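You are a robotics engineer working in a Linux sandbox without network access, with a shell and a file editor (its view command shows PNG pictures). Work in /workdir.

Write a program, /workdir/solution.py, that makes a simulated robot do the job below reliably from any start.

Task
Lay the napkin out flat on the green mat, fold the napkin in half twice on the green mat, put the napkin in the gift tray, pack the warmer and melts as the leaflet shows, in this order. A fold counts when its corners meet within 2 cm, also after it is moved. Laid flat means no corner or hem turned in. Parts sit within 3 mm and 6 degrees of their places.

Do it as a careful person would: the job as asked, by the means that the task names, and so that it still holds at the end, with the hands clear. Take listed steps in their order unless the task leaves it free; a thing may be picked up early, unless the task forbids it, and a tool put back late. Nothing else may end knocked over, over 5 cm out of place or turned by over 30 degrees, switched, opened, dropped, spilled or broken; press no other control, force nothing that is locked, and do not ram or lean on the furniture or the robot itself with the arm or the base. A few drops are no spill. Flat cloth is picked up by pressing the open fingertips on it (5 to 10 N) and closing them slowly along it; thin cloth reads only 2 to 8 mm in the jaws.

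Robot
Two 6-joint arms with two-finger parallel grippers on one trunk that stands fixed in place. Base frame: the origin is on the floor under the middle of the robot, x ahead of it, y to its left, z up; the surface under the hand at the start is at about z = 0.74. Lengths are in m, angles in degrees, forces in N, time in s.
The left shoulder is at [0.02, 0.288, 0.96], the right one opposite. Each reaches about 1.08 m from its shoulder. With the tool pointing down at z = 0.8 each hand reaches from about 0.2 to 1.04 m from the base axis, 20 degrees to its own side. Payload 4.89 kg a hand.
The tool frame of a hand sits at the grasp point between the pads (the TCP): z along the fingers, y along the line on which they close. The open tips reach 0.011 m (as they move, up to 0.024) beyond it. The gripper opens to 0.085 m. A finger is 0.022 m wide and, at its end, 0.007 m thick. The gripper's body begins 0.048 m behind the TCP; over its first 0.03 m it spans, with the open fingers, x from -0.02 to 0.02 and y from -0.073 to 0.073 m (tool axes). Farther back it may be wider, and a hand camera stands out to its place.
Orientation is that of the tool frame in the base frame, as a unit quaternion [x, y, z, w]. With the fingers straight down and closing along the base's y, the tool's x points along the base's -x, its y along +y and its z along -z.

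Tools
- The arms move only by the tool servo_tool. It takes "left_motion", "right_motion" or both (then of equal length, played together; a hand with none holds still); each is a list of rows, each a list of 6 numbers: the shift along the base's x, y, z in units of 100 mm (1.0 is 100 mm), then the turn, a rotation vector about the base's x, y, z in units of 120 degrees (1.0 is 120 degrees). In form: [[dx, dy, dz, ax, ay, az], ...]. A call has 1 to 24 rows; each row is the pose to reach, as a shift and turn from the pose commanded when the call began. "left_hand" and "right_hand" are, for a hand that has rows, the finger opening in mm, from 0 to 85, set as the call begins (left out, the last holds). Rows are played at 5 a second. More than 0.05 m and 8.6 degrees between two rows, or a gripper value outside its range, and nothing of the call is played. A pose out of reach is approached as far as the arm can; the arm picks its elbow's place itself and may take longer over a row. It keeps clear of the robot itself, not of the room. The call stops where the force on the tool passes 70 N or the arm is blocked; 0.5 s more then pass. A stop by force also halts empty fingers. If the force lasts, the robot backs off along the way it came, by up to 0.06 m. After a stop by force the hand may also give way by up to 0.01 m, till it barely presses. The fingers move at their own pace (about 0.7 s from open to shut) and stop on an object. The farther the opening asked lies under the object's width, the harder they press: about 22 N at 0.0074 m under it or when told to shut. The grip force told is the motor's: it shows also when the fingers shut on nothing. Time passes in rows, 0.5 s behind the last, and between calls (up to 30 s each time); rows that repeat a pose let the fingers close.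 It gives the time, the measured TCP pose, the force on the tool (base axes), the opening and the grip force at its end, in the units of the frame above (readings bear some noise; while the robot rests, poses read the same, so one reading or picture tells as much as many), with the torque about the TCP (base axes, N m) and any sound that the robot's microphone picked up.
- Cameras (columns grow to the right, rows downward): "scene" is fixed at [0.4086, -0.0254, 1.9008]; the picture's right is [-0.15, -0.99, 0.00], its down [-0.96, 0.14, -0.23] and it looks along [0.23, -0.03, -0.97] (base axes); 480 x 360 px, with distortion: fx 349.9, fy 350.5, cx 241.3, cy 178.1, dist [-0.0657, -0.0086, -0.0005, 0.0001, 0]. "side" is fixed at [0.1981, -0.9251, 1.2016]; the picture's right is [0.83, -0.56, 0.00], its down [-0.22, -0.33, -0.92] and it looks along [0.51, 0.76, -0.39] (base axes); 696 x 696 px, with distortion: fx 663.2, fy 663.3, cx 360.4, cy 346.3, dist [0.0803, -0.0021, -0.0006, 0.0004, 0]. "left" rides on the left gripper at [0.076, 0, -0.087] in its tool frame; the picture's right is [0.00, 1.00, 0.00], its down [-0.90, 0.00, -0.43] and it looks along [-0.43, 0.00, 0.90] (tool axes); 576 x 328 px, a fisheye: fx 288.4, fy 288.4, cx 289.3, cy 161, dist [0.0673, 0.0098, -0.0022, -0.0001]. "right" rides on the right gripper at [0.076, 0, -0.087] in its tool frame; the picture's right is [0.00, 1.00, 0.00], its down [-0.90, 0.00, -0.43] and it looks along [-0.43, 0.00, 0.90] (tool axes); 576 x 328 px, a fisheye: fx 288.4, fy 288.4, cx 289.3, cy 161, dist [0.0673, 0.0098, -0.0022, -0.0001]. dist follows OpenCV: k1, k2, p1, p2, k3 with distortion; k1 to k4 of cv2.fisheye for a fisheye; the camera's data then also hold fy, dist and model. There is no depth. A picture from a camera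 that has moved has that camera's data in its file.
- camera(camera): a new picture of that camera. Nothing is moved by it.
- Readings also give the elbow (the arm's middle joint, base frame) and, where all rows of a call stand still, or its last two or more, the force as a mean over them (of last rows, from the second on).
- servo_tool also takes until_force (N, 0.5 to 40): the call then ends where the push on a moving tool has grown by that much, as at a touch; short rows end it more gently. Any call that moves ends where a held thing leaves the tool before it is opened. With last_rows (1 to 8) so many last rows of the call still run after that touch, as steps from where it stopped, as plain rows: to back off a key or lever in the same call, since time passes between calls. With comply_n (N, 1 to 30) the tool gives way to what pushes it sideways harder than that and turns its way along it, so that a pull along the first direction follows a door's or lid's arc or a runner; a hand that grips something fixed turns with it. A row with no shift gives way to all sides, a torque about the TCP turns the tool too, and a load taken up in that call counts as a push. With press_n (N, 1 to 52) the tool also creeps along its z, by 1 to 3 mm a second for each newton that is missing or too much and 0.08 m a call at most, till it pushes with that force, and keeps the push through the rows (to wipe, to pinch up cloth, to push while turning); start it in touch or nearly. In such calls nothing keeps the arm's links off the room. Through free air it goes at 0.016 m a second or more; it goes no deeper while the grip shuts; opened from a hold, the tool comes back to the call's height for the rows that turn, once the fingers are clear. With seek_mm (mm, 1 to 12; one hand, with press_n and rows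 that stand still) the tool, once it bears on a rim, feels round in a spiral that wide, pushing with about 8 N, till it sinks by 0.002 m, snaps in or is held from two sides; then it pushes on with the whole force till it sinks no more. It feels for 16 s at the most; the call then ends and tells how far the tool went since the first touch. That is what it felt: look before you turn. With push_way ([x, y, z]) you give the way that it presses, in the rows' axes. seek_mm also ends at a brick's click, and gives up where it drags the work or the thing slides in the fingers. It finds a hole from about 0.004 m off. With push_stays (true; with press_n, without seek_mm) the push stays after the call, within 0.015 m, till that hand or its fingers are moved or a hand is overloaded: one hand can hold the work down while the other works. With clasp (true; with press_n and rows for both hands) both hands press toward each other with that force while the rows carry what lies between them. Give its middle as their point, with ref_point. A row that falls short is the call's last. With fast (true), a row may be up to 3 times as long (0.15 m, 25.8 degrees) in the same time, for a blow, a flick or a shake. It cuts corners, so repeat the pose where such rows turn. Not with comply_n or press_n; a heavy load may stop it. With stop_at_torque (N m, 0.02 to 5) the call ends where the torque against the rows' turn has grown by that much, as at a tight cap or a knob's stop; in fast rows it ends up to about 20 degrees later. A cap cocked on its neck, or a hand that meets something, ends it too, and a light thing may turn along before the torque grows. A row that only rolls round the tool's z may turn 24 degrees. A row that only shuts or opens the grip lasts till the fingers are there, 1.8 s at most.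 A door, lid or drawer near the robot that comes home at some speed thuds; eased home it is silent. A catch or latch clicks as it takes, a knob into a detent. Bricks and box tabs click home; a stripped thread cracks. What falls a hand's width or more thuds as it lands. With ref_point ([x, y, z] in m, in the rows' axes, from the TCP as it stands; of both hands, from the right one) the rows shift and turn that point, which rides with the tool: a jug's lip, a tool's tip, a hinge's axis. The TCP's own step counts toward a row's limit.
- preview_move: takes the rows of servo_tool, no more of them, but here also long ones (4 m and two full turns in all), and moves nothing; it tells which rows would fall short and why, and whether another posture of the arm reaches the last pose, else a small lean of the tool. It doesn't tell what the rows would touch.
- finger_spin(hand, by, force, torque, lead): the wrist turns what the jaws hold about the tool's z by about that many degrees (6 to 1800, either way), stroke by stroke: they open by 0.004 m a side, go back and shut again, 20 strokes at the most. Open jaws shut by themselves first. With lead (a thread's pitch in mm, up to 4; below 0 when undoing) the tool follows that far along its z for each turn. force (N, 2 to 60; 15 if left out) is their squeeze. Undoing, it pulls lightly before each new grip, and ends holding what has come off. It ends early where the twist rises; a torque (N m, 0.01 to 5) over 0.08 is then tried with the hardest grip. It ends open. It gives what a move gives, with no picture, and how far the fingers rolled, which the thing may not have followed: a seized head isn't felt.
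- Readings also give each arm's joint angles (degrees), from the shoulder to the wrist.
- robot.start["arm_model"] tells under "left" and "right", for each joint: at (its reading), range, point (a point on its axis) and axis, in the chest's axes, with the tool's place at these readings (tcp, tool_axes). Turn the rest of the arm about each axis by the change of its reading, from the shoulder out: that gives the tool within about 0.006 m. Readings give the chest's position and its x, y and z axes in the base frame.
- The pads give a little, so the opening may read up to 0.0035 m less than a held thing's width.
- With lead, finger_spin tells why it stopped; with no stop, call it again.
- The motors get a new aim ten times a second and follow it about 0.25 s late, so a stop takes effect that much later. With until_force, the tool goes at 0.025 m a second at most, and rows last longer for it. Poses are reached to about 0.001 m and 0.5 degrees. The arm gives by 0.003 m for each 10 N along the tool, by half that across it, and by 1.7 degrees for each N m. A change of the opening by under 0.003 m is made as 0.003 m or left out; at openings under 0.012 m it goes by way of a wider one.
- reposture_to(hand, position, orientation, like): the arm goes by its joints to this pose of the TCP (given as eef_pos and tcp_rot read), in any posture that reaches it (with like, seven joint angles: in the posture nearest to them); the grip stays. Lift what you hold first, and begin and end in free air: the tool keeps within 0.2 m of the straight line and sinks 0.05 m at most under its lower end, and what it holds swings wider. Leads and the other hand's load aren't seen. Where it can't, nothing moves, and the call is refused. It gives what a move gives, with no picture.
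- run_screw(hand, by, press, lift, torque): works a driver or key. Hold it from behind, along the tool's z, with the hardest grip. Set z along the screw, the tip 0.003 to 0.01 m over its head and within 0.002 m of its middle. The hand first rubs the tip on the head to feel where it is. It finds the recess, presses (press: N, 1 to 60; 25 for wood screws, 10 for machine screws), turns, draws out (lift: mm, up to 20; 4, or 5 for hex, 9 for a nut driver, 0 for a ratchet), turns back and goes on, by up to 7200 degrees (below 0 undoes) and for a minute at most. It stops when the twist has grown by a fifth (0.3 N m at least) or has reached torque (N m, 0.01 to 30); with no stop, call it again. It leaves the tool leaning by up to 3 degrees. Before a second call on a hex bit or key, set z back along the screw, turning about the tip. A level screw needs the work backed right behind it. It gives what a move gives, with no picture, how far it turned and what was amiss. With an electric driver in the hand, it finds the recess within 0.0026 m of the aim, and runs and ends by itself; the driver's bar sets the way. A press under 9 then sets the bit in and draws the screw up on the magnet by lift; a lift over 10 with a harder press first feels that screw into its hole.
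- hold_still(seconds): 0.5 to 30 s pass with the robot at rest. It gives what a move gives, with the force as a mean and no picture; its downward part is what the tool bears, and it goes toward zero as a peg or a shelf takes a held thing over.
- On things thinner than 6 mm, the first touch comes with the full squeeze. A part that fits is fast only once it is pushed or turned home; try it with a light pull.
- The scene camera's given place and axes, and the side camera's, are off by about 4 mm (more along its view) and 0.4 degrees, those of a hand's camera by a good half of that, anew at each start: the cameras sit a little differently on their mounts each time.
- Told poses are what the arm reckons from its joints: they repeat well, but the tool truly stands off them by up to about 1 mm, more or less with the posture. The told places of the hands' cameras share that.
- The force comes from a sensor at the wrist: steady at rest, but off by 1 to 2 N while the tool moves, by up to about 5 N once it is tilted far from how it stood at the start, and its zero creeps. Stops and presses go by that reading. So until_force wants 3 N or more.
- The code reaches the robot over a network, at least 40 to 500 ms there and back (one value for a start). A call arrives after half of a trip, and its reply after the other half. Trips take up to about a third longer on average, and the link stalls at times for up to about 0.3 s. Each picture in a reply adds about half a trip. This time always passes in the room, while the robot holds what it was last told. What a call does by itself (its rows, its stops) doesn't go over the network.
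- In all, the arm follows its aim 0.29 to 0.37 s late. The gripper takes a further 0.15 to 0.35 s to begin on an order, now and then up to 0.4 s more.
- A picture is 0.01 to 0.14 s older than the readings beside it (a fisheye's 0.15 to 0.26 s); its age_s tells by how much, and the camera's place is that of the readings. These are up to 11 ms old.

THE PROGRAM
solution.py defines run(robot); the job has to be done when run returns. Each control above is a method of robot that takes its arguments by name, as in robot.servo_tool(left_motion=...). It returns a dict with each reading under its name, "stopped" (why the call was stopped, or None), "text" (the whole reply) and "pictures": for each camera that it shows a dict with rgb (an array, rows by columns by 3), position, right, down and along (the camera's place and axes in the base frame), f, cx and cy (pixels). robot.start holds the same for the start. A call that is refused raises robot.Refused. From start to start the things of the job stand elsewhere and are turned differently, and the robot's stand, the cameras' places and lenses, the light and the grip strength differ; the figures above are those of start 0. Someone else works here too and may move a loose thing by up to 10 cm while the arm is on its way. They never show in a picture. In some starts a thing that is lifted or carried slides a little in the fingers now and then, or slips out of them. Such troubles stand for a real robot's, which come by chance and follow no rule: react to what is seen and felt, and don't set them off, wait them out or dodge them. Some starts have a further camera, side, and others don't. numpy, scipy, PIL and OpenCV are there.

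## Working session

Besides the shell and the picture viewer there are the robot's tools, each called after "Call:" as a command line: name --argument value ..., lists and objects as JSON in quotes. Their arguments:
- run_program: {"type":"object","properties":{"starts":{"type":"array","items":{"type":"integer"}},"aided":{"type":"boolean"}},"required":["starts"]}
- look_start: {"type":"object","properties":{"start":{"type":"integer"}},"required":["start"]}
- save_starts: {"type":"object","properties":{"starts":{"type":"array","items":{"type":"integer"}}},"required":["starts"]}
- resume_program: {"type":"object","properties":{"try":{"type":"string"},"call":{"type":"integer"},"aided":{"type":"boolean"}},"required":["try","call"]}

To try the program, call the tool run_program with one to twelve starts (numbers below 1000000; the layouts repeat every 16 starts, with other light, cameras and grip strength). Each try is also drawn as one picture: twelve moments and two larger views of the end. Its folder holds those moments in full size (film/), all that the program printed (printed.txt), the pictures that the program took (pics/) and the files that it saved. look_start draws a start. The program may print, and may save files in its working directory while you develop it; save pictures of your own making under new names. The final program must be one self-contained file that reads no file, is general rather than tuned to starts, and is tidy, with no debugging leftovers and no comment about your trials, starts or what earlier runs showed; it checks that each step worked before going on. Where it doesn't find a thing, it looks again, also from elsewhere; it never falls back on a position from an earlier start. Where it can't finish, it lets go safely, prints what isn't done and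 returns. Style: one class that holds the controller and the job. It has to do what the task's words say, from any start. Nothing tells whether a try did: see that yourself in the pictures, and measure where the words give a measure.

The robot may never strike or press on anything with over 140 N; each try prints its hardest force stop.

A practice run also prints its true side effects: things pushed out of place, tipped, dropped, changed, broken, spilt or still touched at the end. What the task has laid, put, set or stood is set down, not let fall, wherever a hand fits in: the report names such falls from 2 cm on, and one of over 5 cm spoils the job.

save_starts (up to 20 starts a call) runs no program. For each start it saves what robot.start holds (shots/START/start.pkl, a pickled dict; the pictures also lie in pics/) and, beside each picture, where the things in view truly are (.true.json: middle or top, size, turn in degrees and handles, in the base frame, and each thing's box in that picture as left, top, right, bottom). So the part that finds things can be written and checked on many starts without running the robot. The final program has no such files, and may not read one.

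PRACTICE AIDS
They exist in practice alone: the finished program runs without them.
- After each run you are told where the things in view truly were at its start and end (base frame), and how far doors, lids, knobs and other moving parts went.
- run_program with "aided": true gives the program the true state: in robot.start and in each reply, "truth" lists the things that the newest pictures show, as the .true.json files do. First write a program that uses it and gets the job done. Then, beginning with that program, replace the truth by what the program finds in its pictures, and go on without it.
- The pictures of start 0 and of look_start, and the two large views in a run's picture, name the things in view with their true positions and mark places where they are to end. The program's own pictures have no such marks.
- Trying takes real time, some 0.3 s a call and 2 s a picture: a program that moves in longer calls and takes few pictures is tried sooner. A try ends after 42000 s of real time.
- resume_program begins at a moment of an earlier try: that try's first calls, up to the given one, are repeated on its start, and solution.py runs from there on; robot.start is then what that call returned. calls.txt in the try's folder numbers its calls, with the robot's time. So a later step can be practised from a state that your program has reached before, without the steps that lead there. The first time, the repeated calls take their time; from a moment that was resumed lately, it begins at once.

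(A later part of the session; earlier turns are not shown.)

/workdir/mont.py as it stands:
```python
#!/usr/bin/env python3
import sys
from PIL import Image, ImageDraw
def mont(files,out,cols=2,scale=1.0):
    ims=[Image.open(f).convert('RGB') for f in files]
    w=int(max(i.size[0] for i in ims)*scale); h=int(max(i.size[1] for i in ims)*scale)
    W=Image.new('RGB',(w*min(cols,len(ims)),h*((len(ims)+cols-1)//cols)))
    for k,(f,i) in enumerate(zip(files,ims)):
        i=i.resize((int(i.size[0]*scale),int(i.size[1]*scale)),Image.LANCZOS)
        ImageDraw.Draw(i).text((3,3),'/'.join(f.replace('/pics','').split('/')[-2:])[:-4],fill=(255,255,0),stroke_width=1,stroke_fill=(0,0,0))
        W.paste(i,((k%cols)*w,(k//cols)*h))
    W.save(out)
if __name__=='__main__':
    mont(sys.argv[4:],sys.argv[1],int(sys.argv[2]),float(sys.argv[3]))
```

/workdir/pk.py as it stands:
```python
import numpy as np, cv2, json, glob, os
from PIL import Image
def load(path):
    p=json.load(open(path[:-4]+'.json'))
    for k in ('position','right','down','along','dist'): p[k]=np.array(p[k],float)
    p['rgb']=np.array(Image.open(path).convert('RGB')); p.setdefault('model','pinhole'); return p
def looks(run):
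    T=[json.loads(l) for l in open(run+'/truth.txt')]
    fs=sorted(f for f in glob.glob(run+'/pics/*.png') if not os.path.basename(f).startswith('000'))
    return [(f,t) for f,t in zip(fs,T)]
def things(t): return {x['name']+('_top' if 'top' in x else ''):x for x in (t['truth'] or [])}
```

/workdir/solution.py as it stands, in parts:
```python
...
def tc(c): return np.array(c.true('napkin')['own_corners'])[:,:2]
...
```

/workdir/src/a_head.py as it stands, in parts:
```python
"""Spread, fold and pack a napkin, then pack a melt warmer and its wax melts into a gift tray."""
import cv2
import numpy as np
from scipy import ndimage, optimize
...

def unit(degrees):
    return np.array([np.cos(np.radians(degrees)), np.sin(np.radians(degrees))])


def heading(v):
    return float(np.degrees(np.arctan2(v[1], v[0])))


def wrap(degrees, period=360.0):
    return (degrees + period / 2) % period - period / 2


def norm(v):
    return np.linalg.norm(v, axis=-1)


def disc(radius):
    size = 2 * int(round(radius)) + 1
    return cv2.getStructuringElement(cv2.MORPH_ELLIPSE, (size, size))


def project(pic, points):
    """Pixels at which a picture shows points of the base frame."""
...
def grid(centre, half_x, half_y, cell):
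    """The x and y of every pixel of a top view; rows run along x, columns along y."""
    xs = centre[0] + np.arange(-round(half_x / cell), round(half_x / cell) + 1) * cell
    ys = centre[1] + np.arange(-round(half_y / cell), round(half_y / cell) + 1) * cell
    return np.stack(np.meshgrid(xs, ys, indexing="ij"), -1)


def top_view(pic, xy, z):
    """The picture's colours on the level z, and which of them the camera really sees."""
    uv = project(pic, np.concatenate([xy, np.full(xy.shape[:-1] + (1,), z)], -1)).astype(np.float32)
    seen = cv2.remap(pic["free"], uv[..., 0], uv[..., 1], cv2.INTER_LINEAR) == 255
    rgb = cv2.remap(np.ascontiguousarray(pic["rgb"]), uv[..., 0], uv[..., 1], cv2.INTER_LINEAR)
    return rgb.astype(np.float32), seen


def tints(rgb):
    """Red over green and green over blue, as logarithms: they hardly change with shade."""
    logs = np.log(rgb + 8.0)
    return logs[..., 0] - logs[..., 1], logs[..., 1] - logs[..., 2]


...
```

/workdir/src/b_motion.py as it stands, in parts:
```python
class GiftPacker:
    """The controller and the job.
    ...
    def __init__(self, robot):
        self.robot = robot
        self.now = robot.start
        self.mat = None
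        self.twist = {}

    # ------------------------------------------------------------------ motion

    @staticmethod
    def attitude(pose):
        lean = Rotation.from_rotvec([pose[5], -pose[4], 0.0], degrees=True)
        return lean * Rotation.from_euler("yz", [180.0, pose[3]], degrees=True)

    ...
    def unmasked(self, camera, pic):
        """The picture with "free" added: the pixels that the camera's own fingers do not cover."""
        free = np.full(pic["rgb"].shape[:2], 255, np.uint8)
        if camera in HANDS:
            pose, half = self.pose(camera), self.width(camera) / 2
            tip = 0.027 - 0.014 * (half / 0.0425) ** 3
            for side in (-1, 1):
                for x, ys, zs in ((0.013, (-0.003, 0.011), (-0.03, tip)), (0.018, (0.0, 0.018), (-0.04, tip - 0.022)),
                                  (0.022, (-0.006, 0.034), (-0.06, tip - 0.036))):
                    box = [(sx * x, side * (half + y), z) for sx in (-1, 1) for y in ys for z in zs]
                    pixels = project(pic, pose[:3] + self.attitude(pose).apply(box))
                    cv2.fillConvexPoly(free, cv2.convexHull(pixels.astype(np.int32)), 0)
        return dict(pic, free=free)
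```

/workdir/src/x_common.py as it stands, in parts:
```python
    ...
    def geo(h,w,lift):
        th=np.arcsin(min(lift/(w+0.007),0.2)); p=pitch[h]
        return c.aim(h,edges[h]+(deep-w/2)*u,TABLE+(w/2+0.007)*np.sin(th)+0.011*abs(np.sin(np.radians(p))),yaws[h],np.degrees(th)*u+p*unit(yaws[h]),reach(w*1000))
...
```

View /workdir/v/m.png

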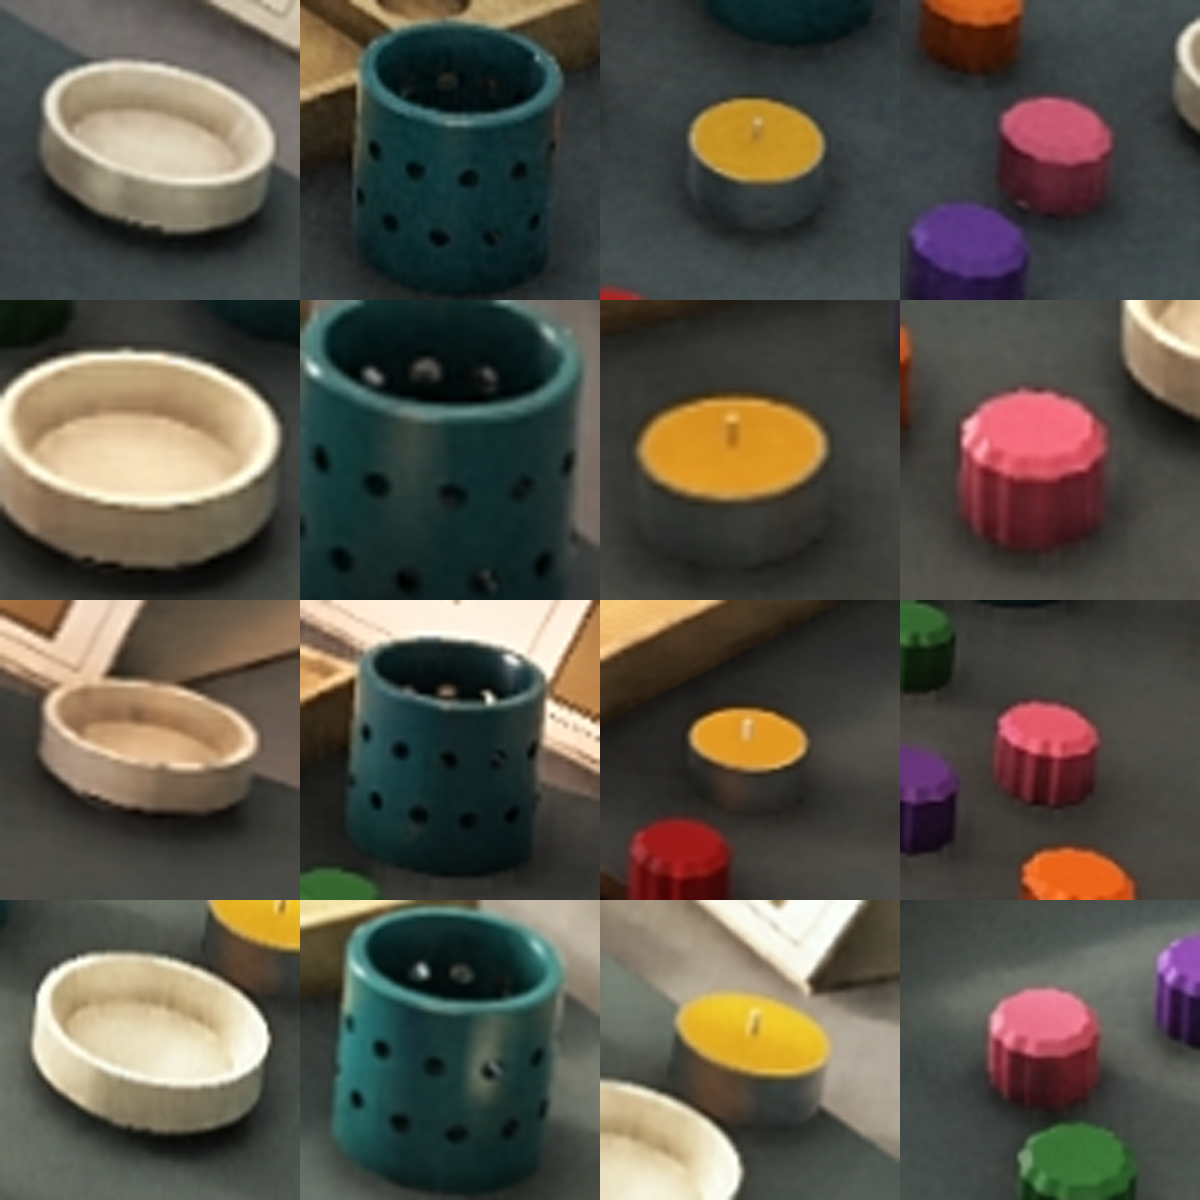

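```bash
cd /workdir
cat > p2.py <<'E'
import pk,geo,numpy as np,cv2,sys
np.set_printoptions(linewidth=200,suppress=True,precision=2)
def col(p,P):
    uv=geo.project(p,P).astype(np.float32); ok=(uv[:,0]>2)&(uv[:,0]<573)&(uv[:,1]>2)&(uv[:,1]<200)
    if ok.sum()<3: return np.full(3,np.nan)
    c=np.median(cv2.remap(p['rgb'],uv[None,ok,0],uv[None,ok,1],cv2.INTER_LINEAR)[0].astype(float),0); l=np.log(c+8)
    return np.array([l[0]-l[1],l[1]-l[2],l.max()])
ang=np.radians(np.arange(0,360,15)); ring=np.stack([np.cos(ang),np.sin(ang),0*ang],1)
D={}
for s in (0,1,2,3,4,5,6,7,8,12,13,14):
    L=pk.looks(f'runs/008_start{s}')
    for f,t in [L[0]]+L[4:8]:
        p=pk.load(f); T=pk.things(L[0][1]); T.update(pk.things(t)); b=np.array(T['gift board']['centre'])
        G=np.array([[b[0]+x,b[1]+y,0.752] for x in np.linspace(-.15,.15,15) for y in np.linspace(-.22,-.02,10)])
        ref=col(p,G); D.setdefault('board_abs',[]).append(ref)
        c=np.array(T['gift tray']['centre']); D.setdefault('wood',[]).append(col(p,c+[-.04,0,-.007]+.06*ring)-ref)
        D.setdefault('table',[]).append(col(p,b+[-.05,-.3,0]+.03*ring)-ref)
        for n,r,z in (('beeswax tealight',.01,.769),('melt warmer',.026,.81),('warmer dish',.026,.773))+tuple((k+' wax melt',.007,.773) for k in ('red','pink','orange','purple','green')):
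            c=np.array(T[n]['centre']); v=col(p,np.array([c[0],c[1],z])+r*ring); D.setdefault(n,[]).append(v-ref); D.setdefault(n+'_abs',[]).append(v)
for k,v in D.items():
    v=np.array(v); print(f'{k:22s}',np.nanmedian(v,0),np.nanpercentile(v,3,0),np.nanpercentile(v,97,0))
E
python3 p2.py; python3 mont.py v/m.png 3 0.9 $(for s in 1 2 3 4 5 6 7 8 12 13 14 0; do echo runs/008_start$s/pics/002_right.png; done)
```

```text
board_abs              [-0.02  0.07  4.67] [-0.07 -0.    4.45] [0.05 0.15 4.91]
wood                   [0.13 0.29 0.82] [0.05 0.1  0.7 ] [0.15 0.36 1.13]
table                  [0.09 0.02 0.45] [ 0.04 -0.03  0.05] [0.41 0.08 0.58]
beeswax tealight       [0.16 1.02 0.83] [0.07 0.73 0.63] [0.33 1.25 1.01]
beeswax tealight_abs   [0.15 1.09 5.53] [0.05 0.79 5.37] [0.27 1.33 5.57]
melt warmer            [-0.43 -0.04  0.24] [-0.57 -0.09 -0.81] [-0.14  0.01  0.53]
melt warmer_abs        [-0.44  0.03  4.77] [-0.62 -0.03  3.81] [-0.15  0.09  5.11]
warmer dish            [0.08 0.04 0.82] [-0.   -0.03  0.61] [0.16 0.14 1.01]
warmer dish_abs        [0.05 0.11 5.49] [-0.    0.04  5.33] [0.11 0.21 5.57]
red wax melt           [1.32 0.02 0.61] [ 1.01 -0.05  0.37] [1.58 0.07 0.81]
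red wax melt_abs       [1.34 0.08 5.34] [1.   0.   5.13] [1.56 0.17 5.51]
pink wax melt          [ 0.59 -0.21  0.82] [ 0.41 -0.28  0.61] [ 0.79 -0.16  0.96]
pink wax melt_abs      [ 0.59 -0.14  5.53] [ 0.38 -0.23  5.3 ] [ 0.81 -0.07  5.57]
orange wax melt        [0.5  0.96 0.83] [0.29 0.73 0.67] [0.74 1.07 0.95]
orange wax melt_abs    [0.48 1.04 5.55] [0.28 0.81 5.38] [0.7  1.21 5.57]
purple wax melt        [ 0.52 -0.75  0.54] [ 0.45 -0.85  0.36] [ 0.61 -0.65  0.7 ]
purple wax melt_abs    [ 0.49 -0.66  5.22] [ 0.44 -0.78  4.97] [ 0.56 -0.58  5.44]
green wax melt         [-0.5   0.57  0.4 ] [-0.61  0.5   0.22] [-0.39  0.63  0.62]
green wax melt_abs     [-0.53  0.64  5.08] [-0.65  0.5   4.81] [-0.42  0.71  5.3 ]
```

View /workdir/v/m.png

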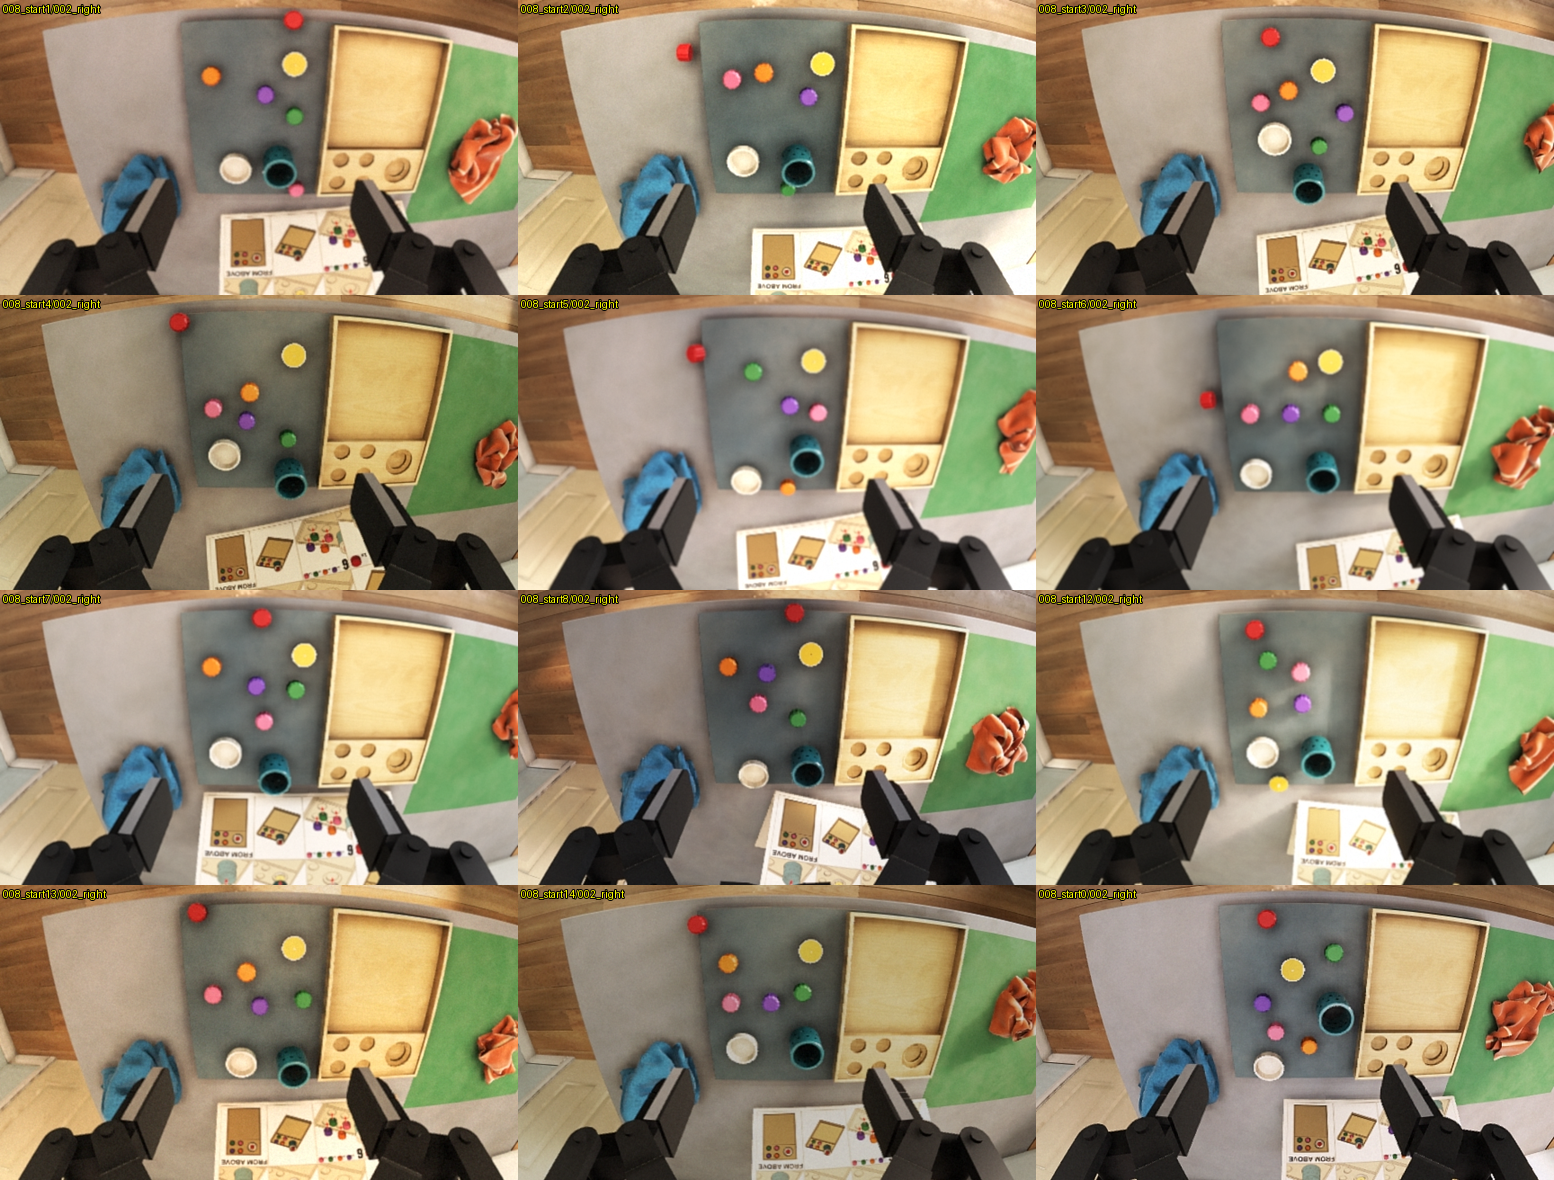

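```bash
cd /workdir; cat > src/a2_parts.py <<'E'
BOARD = 0.752
BLOCK = 0.767          # the top of the tray's socket block
RIM = 0.778
TRAY = np.array([0.317, 0.222])
BAY = np.array([-0.047, 0.0])

# profile and rims: circles (radius, height); hue and vivid: see likeness; seat: from the tray's middle;
# mouth: the circle (radius, z) that the part goes into; hold: the fingertips' height on the part.
Part = namedtuple("Part", "profile rims hue vivid seat mouth hold")
MELT = ([(0.0138, 0.0), (0.0146, 0.001), (0.0146, 0.018), (0.0122, 0.021)], [(0.0122, 0.021)])
PARTS = {
    "tealight": Part([(0.019, 0.0), (0.019, 0.017)], [(0.0185, 0.017)], 84, 0.55, (0.105, 0.056, 0.758), (0.030, BLOCK), 0.010),
    "warmer": Part([(0.029, 0.0), (0.029, 0.057)], [(0.0285, 0.058), (0.025, 0.058)], 183, 0.2,
                   (0.105, 0.056, 0.763), (0.030, BLOCK), 0.030),
    "dish": Part([(0.024, 0.0), (0.029, 0.006), (0.029, 0.021)], [(0.0285, 0.021), (0.0255, 0.021)], None, 0.0,
                 (0.105, 0.056, 0.815), (0.025, 0.821), 0.008),
    "red melt": Part(*MELT, 1, 0.7, (0.105, 0.056, 0.824), (0.0255, 0.836), 0.011),
    "purple melt": Part(*MELT, -55, 0.45, (0.131, -0.072, 0.758), (0.016, BLOCK), 0.010),
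    "orange melt": Part(*MELT, 59, 0.6, (0.131, -0.020, 0.758), (0.016, BLOCK), 0.010),
    "green melt": Part(*MELT, 132, 0.35, (0.079, -0.072, 0.758), (0.016, BLOCK), 0.010),
    "pink melt": Part(*MELT, -20, 0.3, (0.079, -0.020, 0.758), (0.016, BLOCK), 0.010),
}


def circle(radius, z, x=0.0, y=0.0):
    return np.column_stack([radius * unit(np.arange(0, 360, 7.5)).T + (x, y), np.full(48, z)])


def nudged(pic, error):
    """The picture with its camera shifted and turned a little, in the camera's own axes."""
    axes = np.array([pic["right"], pic["down"], pic["along"]])
    right, down, along = Rotation.from_rotvec(error[3:]).as_matrix() @ axes
    return dict(pic, position=pic["position"] + error[:3] @ axes, right=right, down=down, along=along)


def sample(image, pixels):
    pixels = pixels.astype(np.float32)
    return cv2.remap(image, pixels[..., 0], pixels[..., 1], cv2.INTER_LINEAR)


def likeness(part, rgb):
    """From 0 to 1: how well colours suit a part, by their hue and vividness, or by being white."""
    red, yellow = tints(rgb)
    vivid, hue = np.hypot(red, yellow - 0.07), np.degrees(np.arctan2(yellow - 0.07, red))
    if part.hue is None:
        return np.clip((rgb[..., 2] - 120) / 80, 0, 1) * np.clip((0.3 - vivid) / 0.12, 0, 1)
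    return np.exp(-0.5 * (wrap(hue - part.hue) / 11) ** 2) * np.clip((vivid - part.vivid) / 0.15, 0, 1)


class Shape:
    """Circles that bound a solid, and circles that show as edges, to be fitted to pictures.

    A state is the shape's position, its rotation vector and six numbers by which the camera is nudged.
    """

    def __init__(self, solid, rims):
        self.solid = np.concatenate(solid) if solid else None
        self.rims = rims

    @staticmethod
    def pixels(pic, points, state):
        return project(nudged(pic, state[6:]), Rotation.from_rotvec(state[3:6]).apply(points) + state[:3])

    def edges(self, pic, state):
        """The points of the shape that lie on edges in a picture, and the normals of these edges."""
        loops = []
        if self.solid is not None:
            uv = self.pixels(pic, self.solid, state)
            hull = cv2.convexHull(uv.astype(np.float32), returnPoints=False).ravel()
            hull = np.append(hull, hull[0])
            run = np.append(0.0, np.cumsum(norm(np.diff(uv[hull], axis=0))))
            stops = np.linspace(0.0, run[-1], 64, endpoint=False)
            loops.append(np.column_stack([np.interp(stops, run, column) for column in self.solid[hull].T]))
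        eye = Rotation.from_rotvec(state[3:6]).inv().apply(pic["position"] - state[:3])
        loops += [rim for rim in self.rims if eye[2] - rim[0, 2] > 0.2 * norm(eye)]
        ways = np.concatenate([np.roll(uv, 1, 0) - np.roll(uv, -1, 0)
                               for uv in (self.pixels(pic, loop, state) for loop in loops)])
        return np.concatenate(loops), ways[:, ::-1] * (1, -1) / np.maximum(norm(ways), 1e-9)[:, None]

    @staticmethod
    def contrast(pic, pixels, normals):
        return norm(sample(pic["lab"], pixels + normals) - sample(pic["lab"], pixels - normals))

    def snap(self, pics, state, within):
        """The level shift of a state that puts the edges on the most contrast."""
        shifts = np.pad(grid((0, 0), within, within, 0.001).reshape(-1, 2), ((0, 0), (0, 1)))
        score = np.zeros(len(shifts))
        for pic in pics:
            points, normals = self.edges(pic, state)
            pixels = project(pic, Rotation.from_rotvec(state[3:6]).apply(points) + state[:3] + shifts[:, None])
            score += (np.sqrt(self.contrast(pic, pixels, normals)) * (sample(pic["free"], pixels) == 255)).sum(1)
        return state + np.pad(shifts[np.argmax(score)], (0, 9))

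    def fit(self, pics, state, spread, reaches=(4, 2.5, 1.5)):
        """The state that suits the pictures best, and the share of its edges that they bear out.

        spread tells how far each number of the state may be off; zero keeps it fixed.
        """
        spread, change = np.pad(spread, (0, 12 - len(spread))), np.zeros(12)
        free = spread > 0
        for reach in reaches:
            found, offered = [], 0
            for pic in pics:
                points, normals = self.edges(pic, state + change)
                steps = np.arange(-reach - 1, reach + 1.01, 0.2)
                lines = self.pixels(pic, points, state + change)[:, None] + steps[:, None] * normals[:, None]
                strength = self.contrast(pic, lines, normals[:, None])
                best = np.argmax(strength * (1 - 0.3 * (steps / steps[-1]) ** 2), 1)
                rows = np.arange(len(best))
                shown = (sample(pic["free"], lines) == 255).all(1)
                good = shown & (strength[rows, best] > 3.0) & (np.abs(steps[best]) < reach + 0.7)
                found.append((pic, points[good], normals[good], lines[rows, best][good]))
                offered += shown.sum()
            if sum(len(entry[1]) for entry in found) < 20:
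                return state, 0.0

            def misses(scaled):
                change[free] = scaled * spread[free]
                off = np.concatenate([((self.pixels(pic, points, state + change) - seen) * normals).sum(1)
                                      for pic, points, normals, seen in found if len(points)])
                return np.append(off / (0.25 + off ** 2) ** 0.25, scaled)

            result = optimize.least_squares(misses, change[free] / spread[free], max_nfev=12)
            off = misses(result.x)[:-free.sum()]
        return state + change, np.exp(-(off / 0.9) ** 4).sum() / offered


def body(part, sunk=0.0):
    """The shape of a part about its middle, without what is sunk into a socket."""
    half = part.profile[-1][1] / 2
    return Shape([circle(radius, max(z, sunk) - half) for radius, z in part.profile],
                 [circle(radius, z - half) for radius, z in part.rims])


def state_at(position, turn=(0.0, 0.0, 0.0)):
    return np.concatenate([position, turn, np.zeros(6)])


def axis_of(state):
    return Rotation.from_rotvec(state[3:6]).apply([0.0, 0.0, 1.0])


def tilt_of(state):
    return np.degrees(np.arccos(np.clip(axis_of(state)[2], -1, 1)))


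E
python3 - <<'E'
s=open('/workdir/src/a_head.py').read()
s=s.replace('import cv2\n','from collections import namedtuple\n\nimport cv2\n')
open('/workdir/src/a_head.py','w').write(s)
s=open('/workdir/src/b_motion.py').read()
s=s.replace('''        self.twist = {}
''','''        self.twist = {}
        self.camera_error = np.zeros(6)
        self.tray = None
        self.loose = {}
        self.packed = {}
''')
s=s.replace('''        return dict(pic, free=free)
''','''        lab = cv2.cvtColor(np.asarray(pic["rgb"], np.float32) / 255, cv2.COLOR_RGB2Lab) * np.float32([0.7, 1, 1])
        pic = dict(pic, free=free, lab=cv2.GaussianBlur(lab, (0, 0), 0.7))
        return nudged(pic, self.camera_error) if camera == "right" else pic
''')
open('/workdir/src/b_motion.py','w').write(s)
E
cat > src/e_parts_vision.py <<'E'
    # ------------------------------------------------------------------ seeing the tray and the parts

    def on_tray(self, x, y):
        return self.tray[:2] + Rotation.from_rotvec(self.tray[3:6]).apply([x, y, 0.0])[:2]

    def spot_tray(self, pic):
        """The state of the tray: the oblong that is warmer in colour than all around it."""
        cell = 0.002
        xy = grid(self.mat + (-0.06, -0.42), 0.36, 0.4, cell)
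        rgb, seen = top_view(pic, xy, RIM)
        red, yellow = tints(cv2.GaussianBlur(rgb, (0, 0), 0.7))
        warmth = np.where(seen, np.clip(red + yellow, 0.0, 0.6) * (red > -0.05), 0.25).astype(np.float32)
        local, best = grid((0, 0), 0.21, 0.21, cell), (0.08, None)
        for yaw in np.arange(-24, 25, 1.5):
            beyond = (np.abs(local @ np.column_stack([unit(yaw), unit(yaw + 90)])) - TRAY / 2).max(-1)
            inside, outside = (beyond > -0.012) & (beyond < 0), (beyond > 0) & (beyond < 0.012)
            score = cv2.filter2D(warmth, -1, np.float32(inside / inside.sum() - outside / outside.sum()))
            if score.max() > best[0]:
                best = (score.max(), state_at([*xy.reshape(-1, 2)[np.argmax(score)], 0.0], [0, 0, np.radians(yaw)]))
        return best[1]

    @staticmethod
    def spot(name, pic, centre, half, z=None):
        """Where a picture shows a blob like the part, on the level of its middle. None if nowhere."""
        part, cell = PARTS[name], 0.0015
        radius, height = max(part.profile)[0], part.profile[-1][1]
        z = BOARD + height / 2 if z is None else z
        xy = grid(centre, half[0] + 2 * radius, half[1] + 2 * radius, cell)
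        rgb, seen = top_view(pic, xy, z)
        alike = np.float32(likeness(part, cv2.GaussianBlur(rgb, (0, 0), 0.7)) * seen)
        alike = cv2.morphologyEx(alike, cv2.MORPH_CLOSE, disc(0.8 * radius / cell))
        out = norm(grid((0, 0), 2 * radius, 2 * radius, cell)) / radius
        inside, around = out < 1.05, (out > 1.3) & (out < 1.9)
        score = cv2.filter2D(alike, -1, np.float32(inside / inside.sum() - 1.3 * around / around.sum()))
        score[(np.abs(xy - centre) > half).any(-1)] = 0.0
        if score.max() < 0.22:
            return None
        peak = xy.reshape(-1, 2)[np.argmax(score)]
        return np.append(xy[(score > 0.9 * score.max()) & (norm(xy - peak) < radius)].mean(0), z)

    def stance(self, name, pics, near):
        """How a part stands or lies, from pictures of two places. None if they do not bear it out."""
        part = PARTS[name]
        spots = [self.spot(name, pic, near[:2], (0.06, 0.06), near[2]) for pic in pics]
        if any(spot is None for spot in spots):
            return None
        rays = [(spot - pic["position"]) / norm(spot - pic["position"]) for spot, pic in zip(spots, pics)]
        across = [np.eye(3) - np.outer(ray, ray) for ray in rays]
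        middle = np.linalg.solve(sum(across), sum(plane @ spot for plane, spot in zip(across, spots)))
        shape, spread = body(part), [0.01, 0.01, 0.01, 0.3, 0.3]
        half, fits = part.profile[-1][1] / 2, []
        for z in (BOARD + half, middle[2], middle[2] - half):
            fits.append(shape.fit(pics, shape.snap(pics, state_at([*middle[:2], z]), 0.01), spread))
        state, share = max(fits, key=lambda fit: fit[1])
        if share < 0.6 or tilt_of(state) > 6 or abs(state[2] - half - BOARD) > 0.003:
            turns = [np.radians(tilt) * np.append(unit(way), 0.0) for tilt in (40, 90) for way in range(0, 360, 45)]
            fits += [shape.fit(pics, state_at(middle, turn), spread, (6, 4, 2.5, 1.5)) for turn in turns]
            state, share = max(fits, key=lambda fit: fit[1] + 0.04 * (tilt_of(fit[0]) < 8))
        self.fits = fits
        return state if share > 0.35 else None

E
cat > mk.sh <<'E'
#!/bin/sh
cd /workdir; python3 - "$1" <<'P'
import sys,ast
r=lambda n: open(f'src/{n}.py').read()
h=r('a_head'); i=h.index('\n\ndef unit'); p=r('a2_parts'); j=p.index('\n\ndef circle')
import os
s=h[:i]+p[:j]+h[i:].rstrip('\n')+'\n'+p[j:]+''.join(r(n) for n in ('b_motion','c_cloth_vision','d_cloth','e_parts_vision','f_pack','g_job') if os.path.exists(f'src/{n}.py'))
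if sys.argv[1]!='final': s+=r('z_dev')+r('x_common')+r(sys.argv[1])
ast.parse(s); open('solution.py','w').write(s)
P
E
./mk.sh run16; cat > p3.py <<'E'
import pk,numpy as np,cv2,sys,time,types
import solution as S
from solution import *
np.set_printoptions(linewidth=200,suppress=True,precision=1)
TN={'tealight':'beeswax tealight','warmer':'melt warmer','dish':'warmer dish',**{k+' melt':k+' wax melt' for k in ('red','pink','orange','purple','green')}}
def prep(c,f,t):
    pose,w=t['right']; pose=np.array(pose)
    c.now={'right_eef_pos':pose[:3],'right_tcp_rot':c.attitude(pose).as_quat(),'right_width':w}
    return c.unmasked('right',pk.load(f))
def sockets(): return Shape([], [circle(*p.mouth,*p.seat[:2]) for n,p in PARTS.items() if n not in ('warmer','dish','red melt')])
if __name__=='__main__':
  for s in (0,1,2,3,4,5,6,7,8,12,13,14):
    L=pk.looks(f'runs/008_start{s}'); T=pk.things(L[0][1]); c=GiftPacker(types.SimpleNamespace(start={})); c.mat=np.array(L[0][1]['mat'])
    p=prep(c,*L[0]); t0=time.time(); c.tray=c.spot_tray(p); tc=np.array(T['gift tray']['centre'])
    print(s,'tray',(c.tray[:2]-tc[:2])*1000,np.degrees(c.tray[5]),f'{time.time()-t0:.1f}s',end=' ')
    ps=[prep(c,*l) for l in L[1:4]]; sh=sockets()
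    st,q=sh.fit(ps,sh.snap(ps,c.tray,0.012),[.01,.01,0,0,0,.05,.003,.003,.003,.005,.005,.005],(6,4,2.5,1.5))
    print('fit',(st[:2]-tc[:2])*1000,np.round(np.degrees(st[5]),2),st[6:9]*1000,np.degrees(st[9:]).round(2).tolist(),round(q,2))
    c.camera_error=st[6:]; p=prep(c,*L[0]); out=[]
    for n in PARTS:
        r=c.spot(n,p,tc[:2]+(0,-0.26),(0.2,0.16)); out.append(None if r is None else ((r-T[TN[n]]['centre'])[:2]*1000).round().astype(int).tolist())
    print('    ',out)
E
python3 p3.py
```

```text
0 tray [  4. -11.] 0.0 0.3s fit [0.2 1.1] -0.31 [0.7 0.5 2.4] [0.12, -0.29, -0.12] 0.85
     [[0, -1], [2, 0], [5, -2], [-1, 0], [-1, -1], [-1, -1], [-1, 0], [-3, -1]]
1 tray [-12.  -7.] 0.0 0.3s fit [-0.9 -0.8] -0.37 [-1.3  0.7  3. ] [0.13, 0.06, 0.01] 0.87
     [[0, -2], [1, -4], [2, -6], [-1, -3], [-2, -3], [-4, -3], [-2, -4], [-1, -4]]
2 tray [  8. -13.] 0.0 0.3s fit [ 0.2 -0.9] -0.09 [-2.  -1.6 -1.5] [-0.01, -0.44, -0.19] 0.83
     [[0, -1], [3, -1], [1, -3], [-2, 2], [-1, -2], [-1, -3], [2, -4], [-1, -2]]
3 tray [-4. -5.] 0.0 0.3s fit [0.2 0.9] -0.21 [-3.4 -1.1  1.3] [0.25, -0.34, -0.21] 0.85
     [[1, 2], [5, 1], [3, 0], [0, 1], [0, 1], [0, 0], [1, 1], [0, 0]]
4 tray [-4. -3.] 0.0 0.3s Traceback (most recent call last):
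  File "/workdir/p3.py", line 17, in <module>
    st,q=sh.fit(ps,sh.snap(ps,c.tray,0.012),[.01,.01,0,0,0,.05,.003,.003,.003,.005,.005,.005],(6,4,2.5,1.5))
                   ~~~~~~~^^^^^^^^^^^^^^^^^
  File "/workdir/solution.py", line 175, in snap
    points, normals = self.edges(pic, state)
                      ~~~~~~~~~~^^^^^^^^^^^^
  File "/workdir/solution.py", line 162, in edges
    ways = np.concatenate([np.roll(uv, 1, 0) - np.roll(uv, -1, 0)
                           for uv in (self.pixels(pic, loop, state) for loop in loops)])
ValueError: need at least one array to concatenate
```

```bash
cd /workdir; python3 - <<'E'
s=open('src/a2_parts.py').read()
s=s.replace("if eye[2] - rim[0, 2] > 0.2 * norm(eye)]","if eye[2] - rim[0, 2] > 0.2 * norm(eye - rim[0])]")
s=s.replace('''def state_at(''','''def sockets(names):
    return Shape([], [circle(*PARTS[name].mouth, *PARTS[name].seat[:2]) for name in names if PARTS[name].mouth[1] == BLOCK])


def state_at(''')
open('src/a2_parts.py','w').write(s)
s=open('src/e_parts_vision.py').read()
s=s.replace('''        return best[1]
''','''        if best[1] is None:
            return None
        shape = sockets(name for name in PARTS if name not in self.packed)
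        state, share = shape.fit([pic], shape.snap([pic], best[1], 0.024), [0.01, 0.01, 0, 0, 0, 0.03])
        return state if share > 0.5 else None
''')
open('src/e_parts_vision.py','w').write(s)
s=open('p3.py').read()
s=s.replace("def sockets()","def old()").replace("sh=sockets()","sh=sockets(list(PARTS)[1:])").replace("    c.camera_error=st[6:];","    ERR[s]=st[6:].tolist(); c.camera_error=st[6:];").replace("if __name__","ERR={}\nif __name__")+"  import json; json.dump(ERR,open('err.json','w'))\n"
open('p3.py','w').write(s)
E
./mk.sh run16; python3 p3.py
cat > p4.py <<'E'
from p3 import *
import json
ERR=json.load(open('err.json')); R={}
for s in (0,1,2,3,4,5,6,7,8,12,13,14):
    L=pk.looks(f'runs/008_start{s}'); T=pk.things(L[0][1]); c=GiftPacker(types.SimpleNamespace(start={})); c.camera_error=np.array(ERR[str(s)])
    ps=[prep(c,*l) for l in L[4:8]]
    for n in PARTS:
        tr=pk.things(L[7][1]).get(TN[n],T[TN[n]]); cen=np.array(tr['centre'])
        if np.abs(cen-T[TN[n]]['centre']).max()>.002: continue
        vis=[]
        for p in ps:
            uv=project(p,cen+circle(max(PARTS[n].profile)[0]*1.2,0.01)); 
            if (sample(p['free'],uv[None])==255).all() and np.degrees(np.arctan2(norm((cen-p['position'])[:2]),p['position'][2]-cen[2]))<42: vis.append(p)
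        if len(vis)<2: continue
        pr=max(((a,b) for a in vis for b in vis),key=lambda ab:norm(ab[0]['position']-ab[1]['position']))
        t0=time.time(); st=c.stance(n,pr,cen+(0.01,-0.01,0))
        if st is None: print(s,n,None); continue
        cen[2]=BOARD+PARTS[n].profile[-1][1]/2 if tr['tilt']==0 else cen[2]
        q=[f[1] for f in c.fits if f[0] is st][0]
        R.setdefault(n.split()[-1],[]).append([*(st[:3]-cen)*1000,tilt_of(st)-tr['tilt'],q*100])
        if len(c.fits)>3 or tr['tilt']: print(s,n,(st[:3]-cen)*1000,'tilt',round(tilt_of(st)),tr['tilt'],np.round(axis_of(st),1),round(q,2),f'{time.time()-t0:.1f}s base {norm(pr[0]["position"]-pr[1]["position"]):.2f}',sorted([(round(f[1],2),round(tilt_of(f[0])),round(heading(axis_of(f[0])))) for f in c.fits])[::-1][:5] if tr['tilt'] else '')
for k,v in R.items(): print(k,len(v),np.mean(v,0),np.std(v,0),np.min(v,0),np.max(v,0))
E
python3 p4.py 2>&1 | sed 's/np.float64//g'
```

```text
0 tray [-1.  -3.5] 0.05349228961905417 0.5s fit [0.2 1.1] -0.31 [0.7 0.5 2.4] [0.12, -0.28, -0.12] 0.85
     [[0, -1], [2, 0], [5, -2], [-1, 0], [-1, -1], [-1, -1], [-1, 0], [-3, -1]]
1 tray [-1.4 -0.9] -0.22738992820186632 0.4s fit [-0.9 -0.8] -0.37 [-1.3  0.6  3. ] [0.15, 0.07, 0.0] 0.87
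     [[0, -2], [1, -4], [3, -6], [-1, -2], [-2, -3], [-3, -3], [-2, -4], [0, -4]]
2 tray [ 0.9 -3.9] -0.016466105272847194 0.4s fit [ 0.2 -0.9] -0.09 [-2.  -1.6 -1.5] [0.01, -0.45, -0.19] 0.83
     [[0, -1], [3, -1], [1, -3], [-2, 2], [-1, -2], [-1, -3], [2, -4], [-1, -2]]
3 tray [1.  2.5] 0.009796930943383983 0.4s fit [0.2 0.9] -0.21 [-3.3 -0.9  1.2] [0.22, -0.33, -0.2] 0.85
     [[1, 2], [5, 1], [3, 0], [0, 1], [0, 1], [0, 0], [0, 1], [0, 0]]
4 tray [-5.1  2.3] 0.5285657897723546 0.4s fit [-1.5 -0.2] 0.18 [-1.5  2.7  4.6] [0.0, -0.24, -0.12] 0.89
     [[-1, 1], [-1, 2], [1, 1], [-2, 1], [-2, 1], [-2, 0], [-2, 1], [-3, 2]]
5 tray [3.2 0.2] 0.09529359072553585 0.4s fit [0.7 0.6] -0.08 [-1.8 -1.4 -2.5] [-0.07, -0.26, -0.16] 0.86
     [[1, 1], [5, 1], [4, -1], [-2, 4], [0, 1], [-1, 0], [0, 0], [0, -1]]
6 tray [-2.8  5.2] 0.2727051495384764 0.4s fit [-0.7  0.1] 0.18 [-3.   0.8  4.6] [0.08, -0.2, -0.12] 0.8
     [[0, 1], [2, 3], [1, 1], [-4, 5], [-2, 0], [-1, -2], [-2, 1], [-2, 1]]
7 tray [2.6 1.5] 0.16093102484841282 0.4s fit [0.1 0.5] -0.2 [-0.6 -3.4  4.4] [0.22, -0.33, -0.19] 0.88
     [[0, 2], [8, 1], [2, 0], [-1, 1], [-1, 1], [-2, 1], [0, 1], [-1, 0]]
8 tray [-1.3  0.8] -0.2195915059043849 0.4s fit [-0.3  0.2] -0.05 [ 0.6  0.4 -1.8] [0.04, -0.02, -0.0] 0.83
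     [[0, 1], [1, 1], [3, 0], [-2, 0], [-1, 1], [-2, 0], [-2, 0], [-2, 0]]
12 tray [-3.2 -1.4] 0.09187273089395975 0.4s fit [-0.5  0.4] -0.18 [-0.7  0.3  0.7] [0.17, -0.18, -0.13] 0.83
     [[1, -3], [1, 0], [-1, -2], [-2, -1], [-3, -2], [-4, -3], [-2, -1], [-3, -4]]
13 tray [2.2 0.7] 0.14499953658214426 0.4s fit [ 0.7 -0.9] 0.0 [-0.5 -0.9  3.4] [-0.04, -0.11, -0.05] 0.86
     [[1, -1], [4, 0], [5, -2], [0, -2], [0, -1], [0, -2], [-1, -1], [0, -2]]
14 tray [0.2 1. ] 0.048136008607896 0.4s fit [0.4 0. ] 0.11 [-0.  -1.1 -0.4] [-0.05, -0.05, 0.0] 0.86
     [[0, 1], [3, 2], [0, 0], [-1, 1], [-2, 0], [-2, -1], [-2, 0], [-3, 0]]
3 red melt [ 0.   0.4 -3.5] tilt 2 0 [0. 0. 1.] 0.7 0.9s base 0.11 
5 red melt [ 0.2  1.5 -3.1] tilt 147 35 [ 0.1  0.5 -0.8] 0.88 0.9s base 0.04 [((0.88), 147, 81), ((0.81), 131, -38), ((0.78), 38, -87), ((0.78), 37, -85), ((0.67), 49, 131)]
7 green melt [ 0.8  1.6 -4.3] tilt 1 0 [-0.  0.  1.] 0.71 0.9s base 0.05 
12 green melt [-0.2 -0.3 -3.5] tilt 1 0 [0. 0. 1.] 0.8 1.0s base 0.07 
12 pink melt [-0.5 -0.5  0.1] tilt 3 0 [-0.1 -0.   1. ] 0.62 1.0s base 0.16 
13 purple melt [ 0.6 -0.1 -2.8] tilt 2 0 [0. 0. 1.] 0.78 0.9s base 0.11 
tealight 4 [ 0.3  0.  -1.7  2.5 71.7] [0.4 0.4 0.7 0.9 3.2] [-0.3 -0.7 -2.9  1.2 66.7] [ 0.8  0.5 -0.9  3.6 75.6]
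melt 28 [-0.4 -0.  -1.8  5.8 72.5] [ 0.8  0.6  1.1 20.5  7.2] [-2.4 -1.5 -4.3  0.2 60.3] [  0.8   1.6   0.1 112.   87.9]
warmer 1 [-1.  -1.2 -2.5  0.5 65.1] [0. 0. 0. 0. 0.] [-1.  -1.2 -2.5  0.5 65.1] [-1.  -1.2 -2.5  0.5 65.1]
dish 2 [-0.3 -0.3 -1.   1.5 72.8] [0.2 0.6 0.4 0.7 0.1] [-0.5 -0.9 -1.4  0.9 72.7] [-0.1  0.2 -0.6  2.2 72.8]
```

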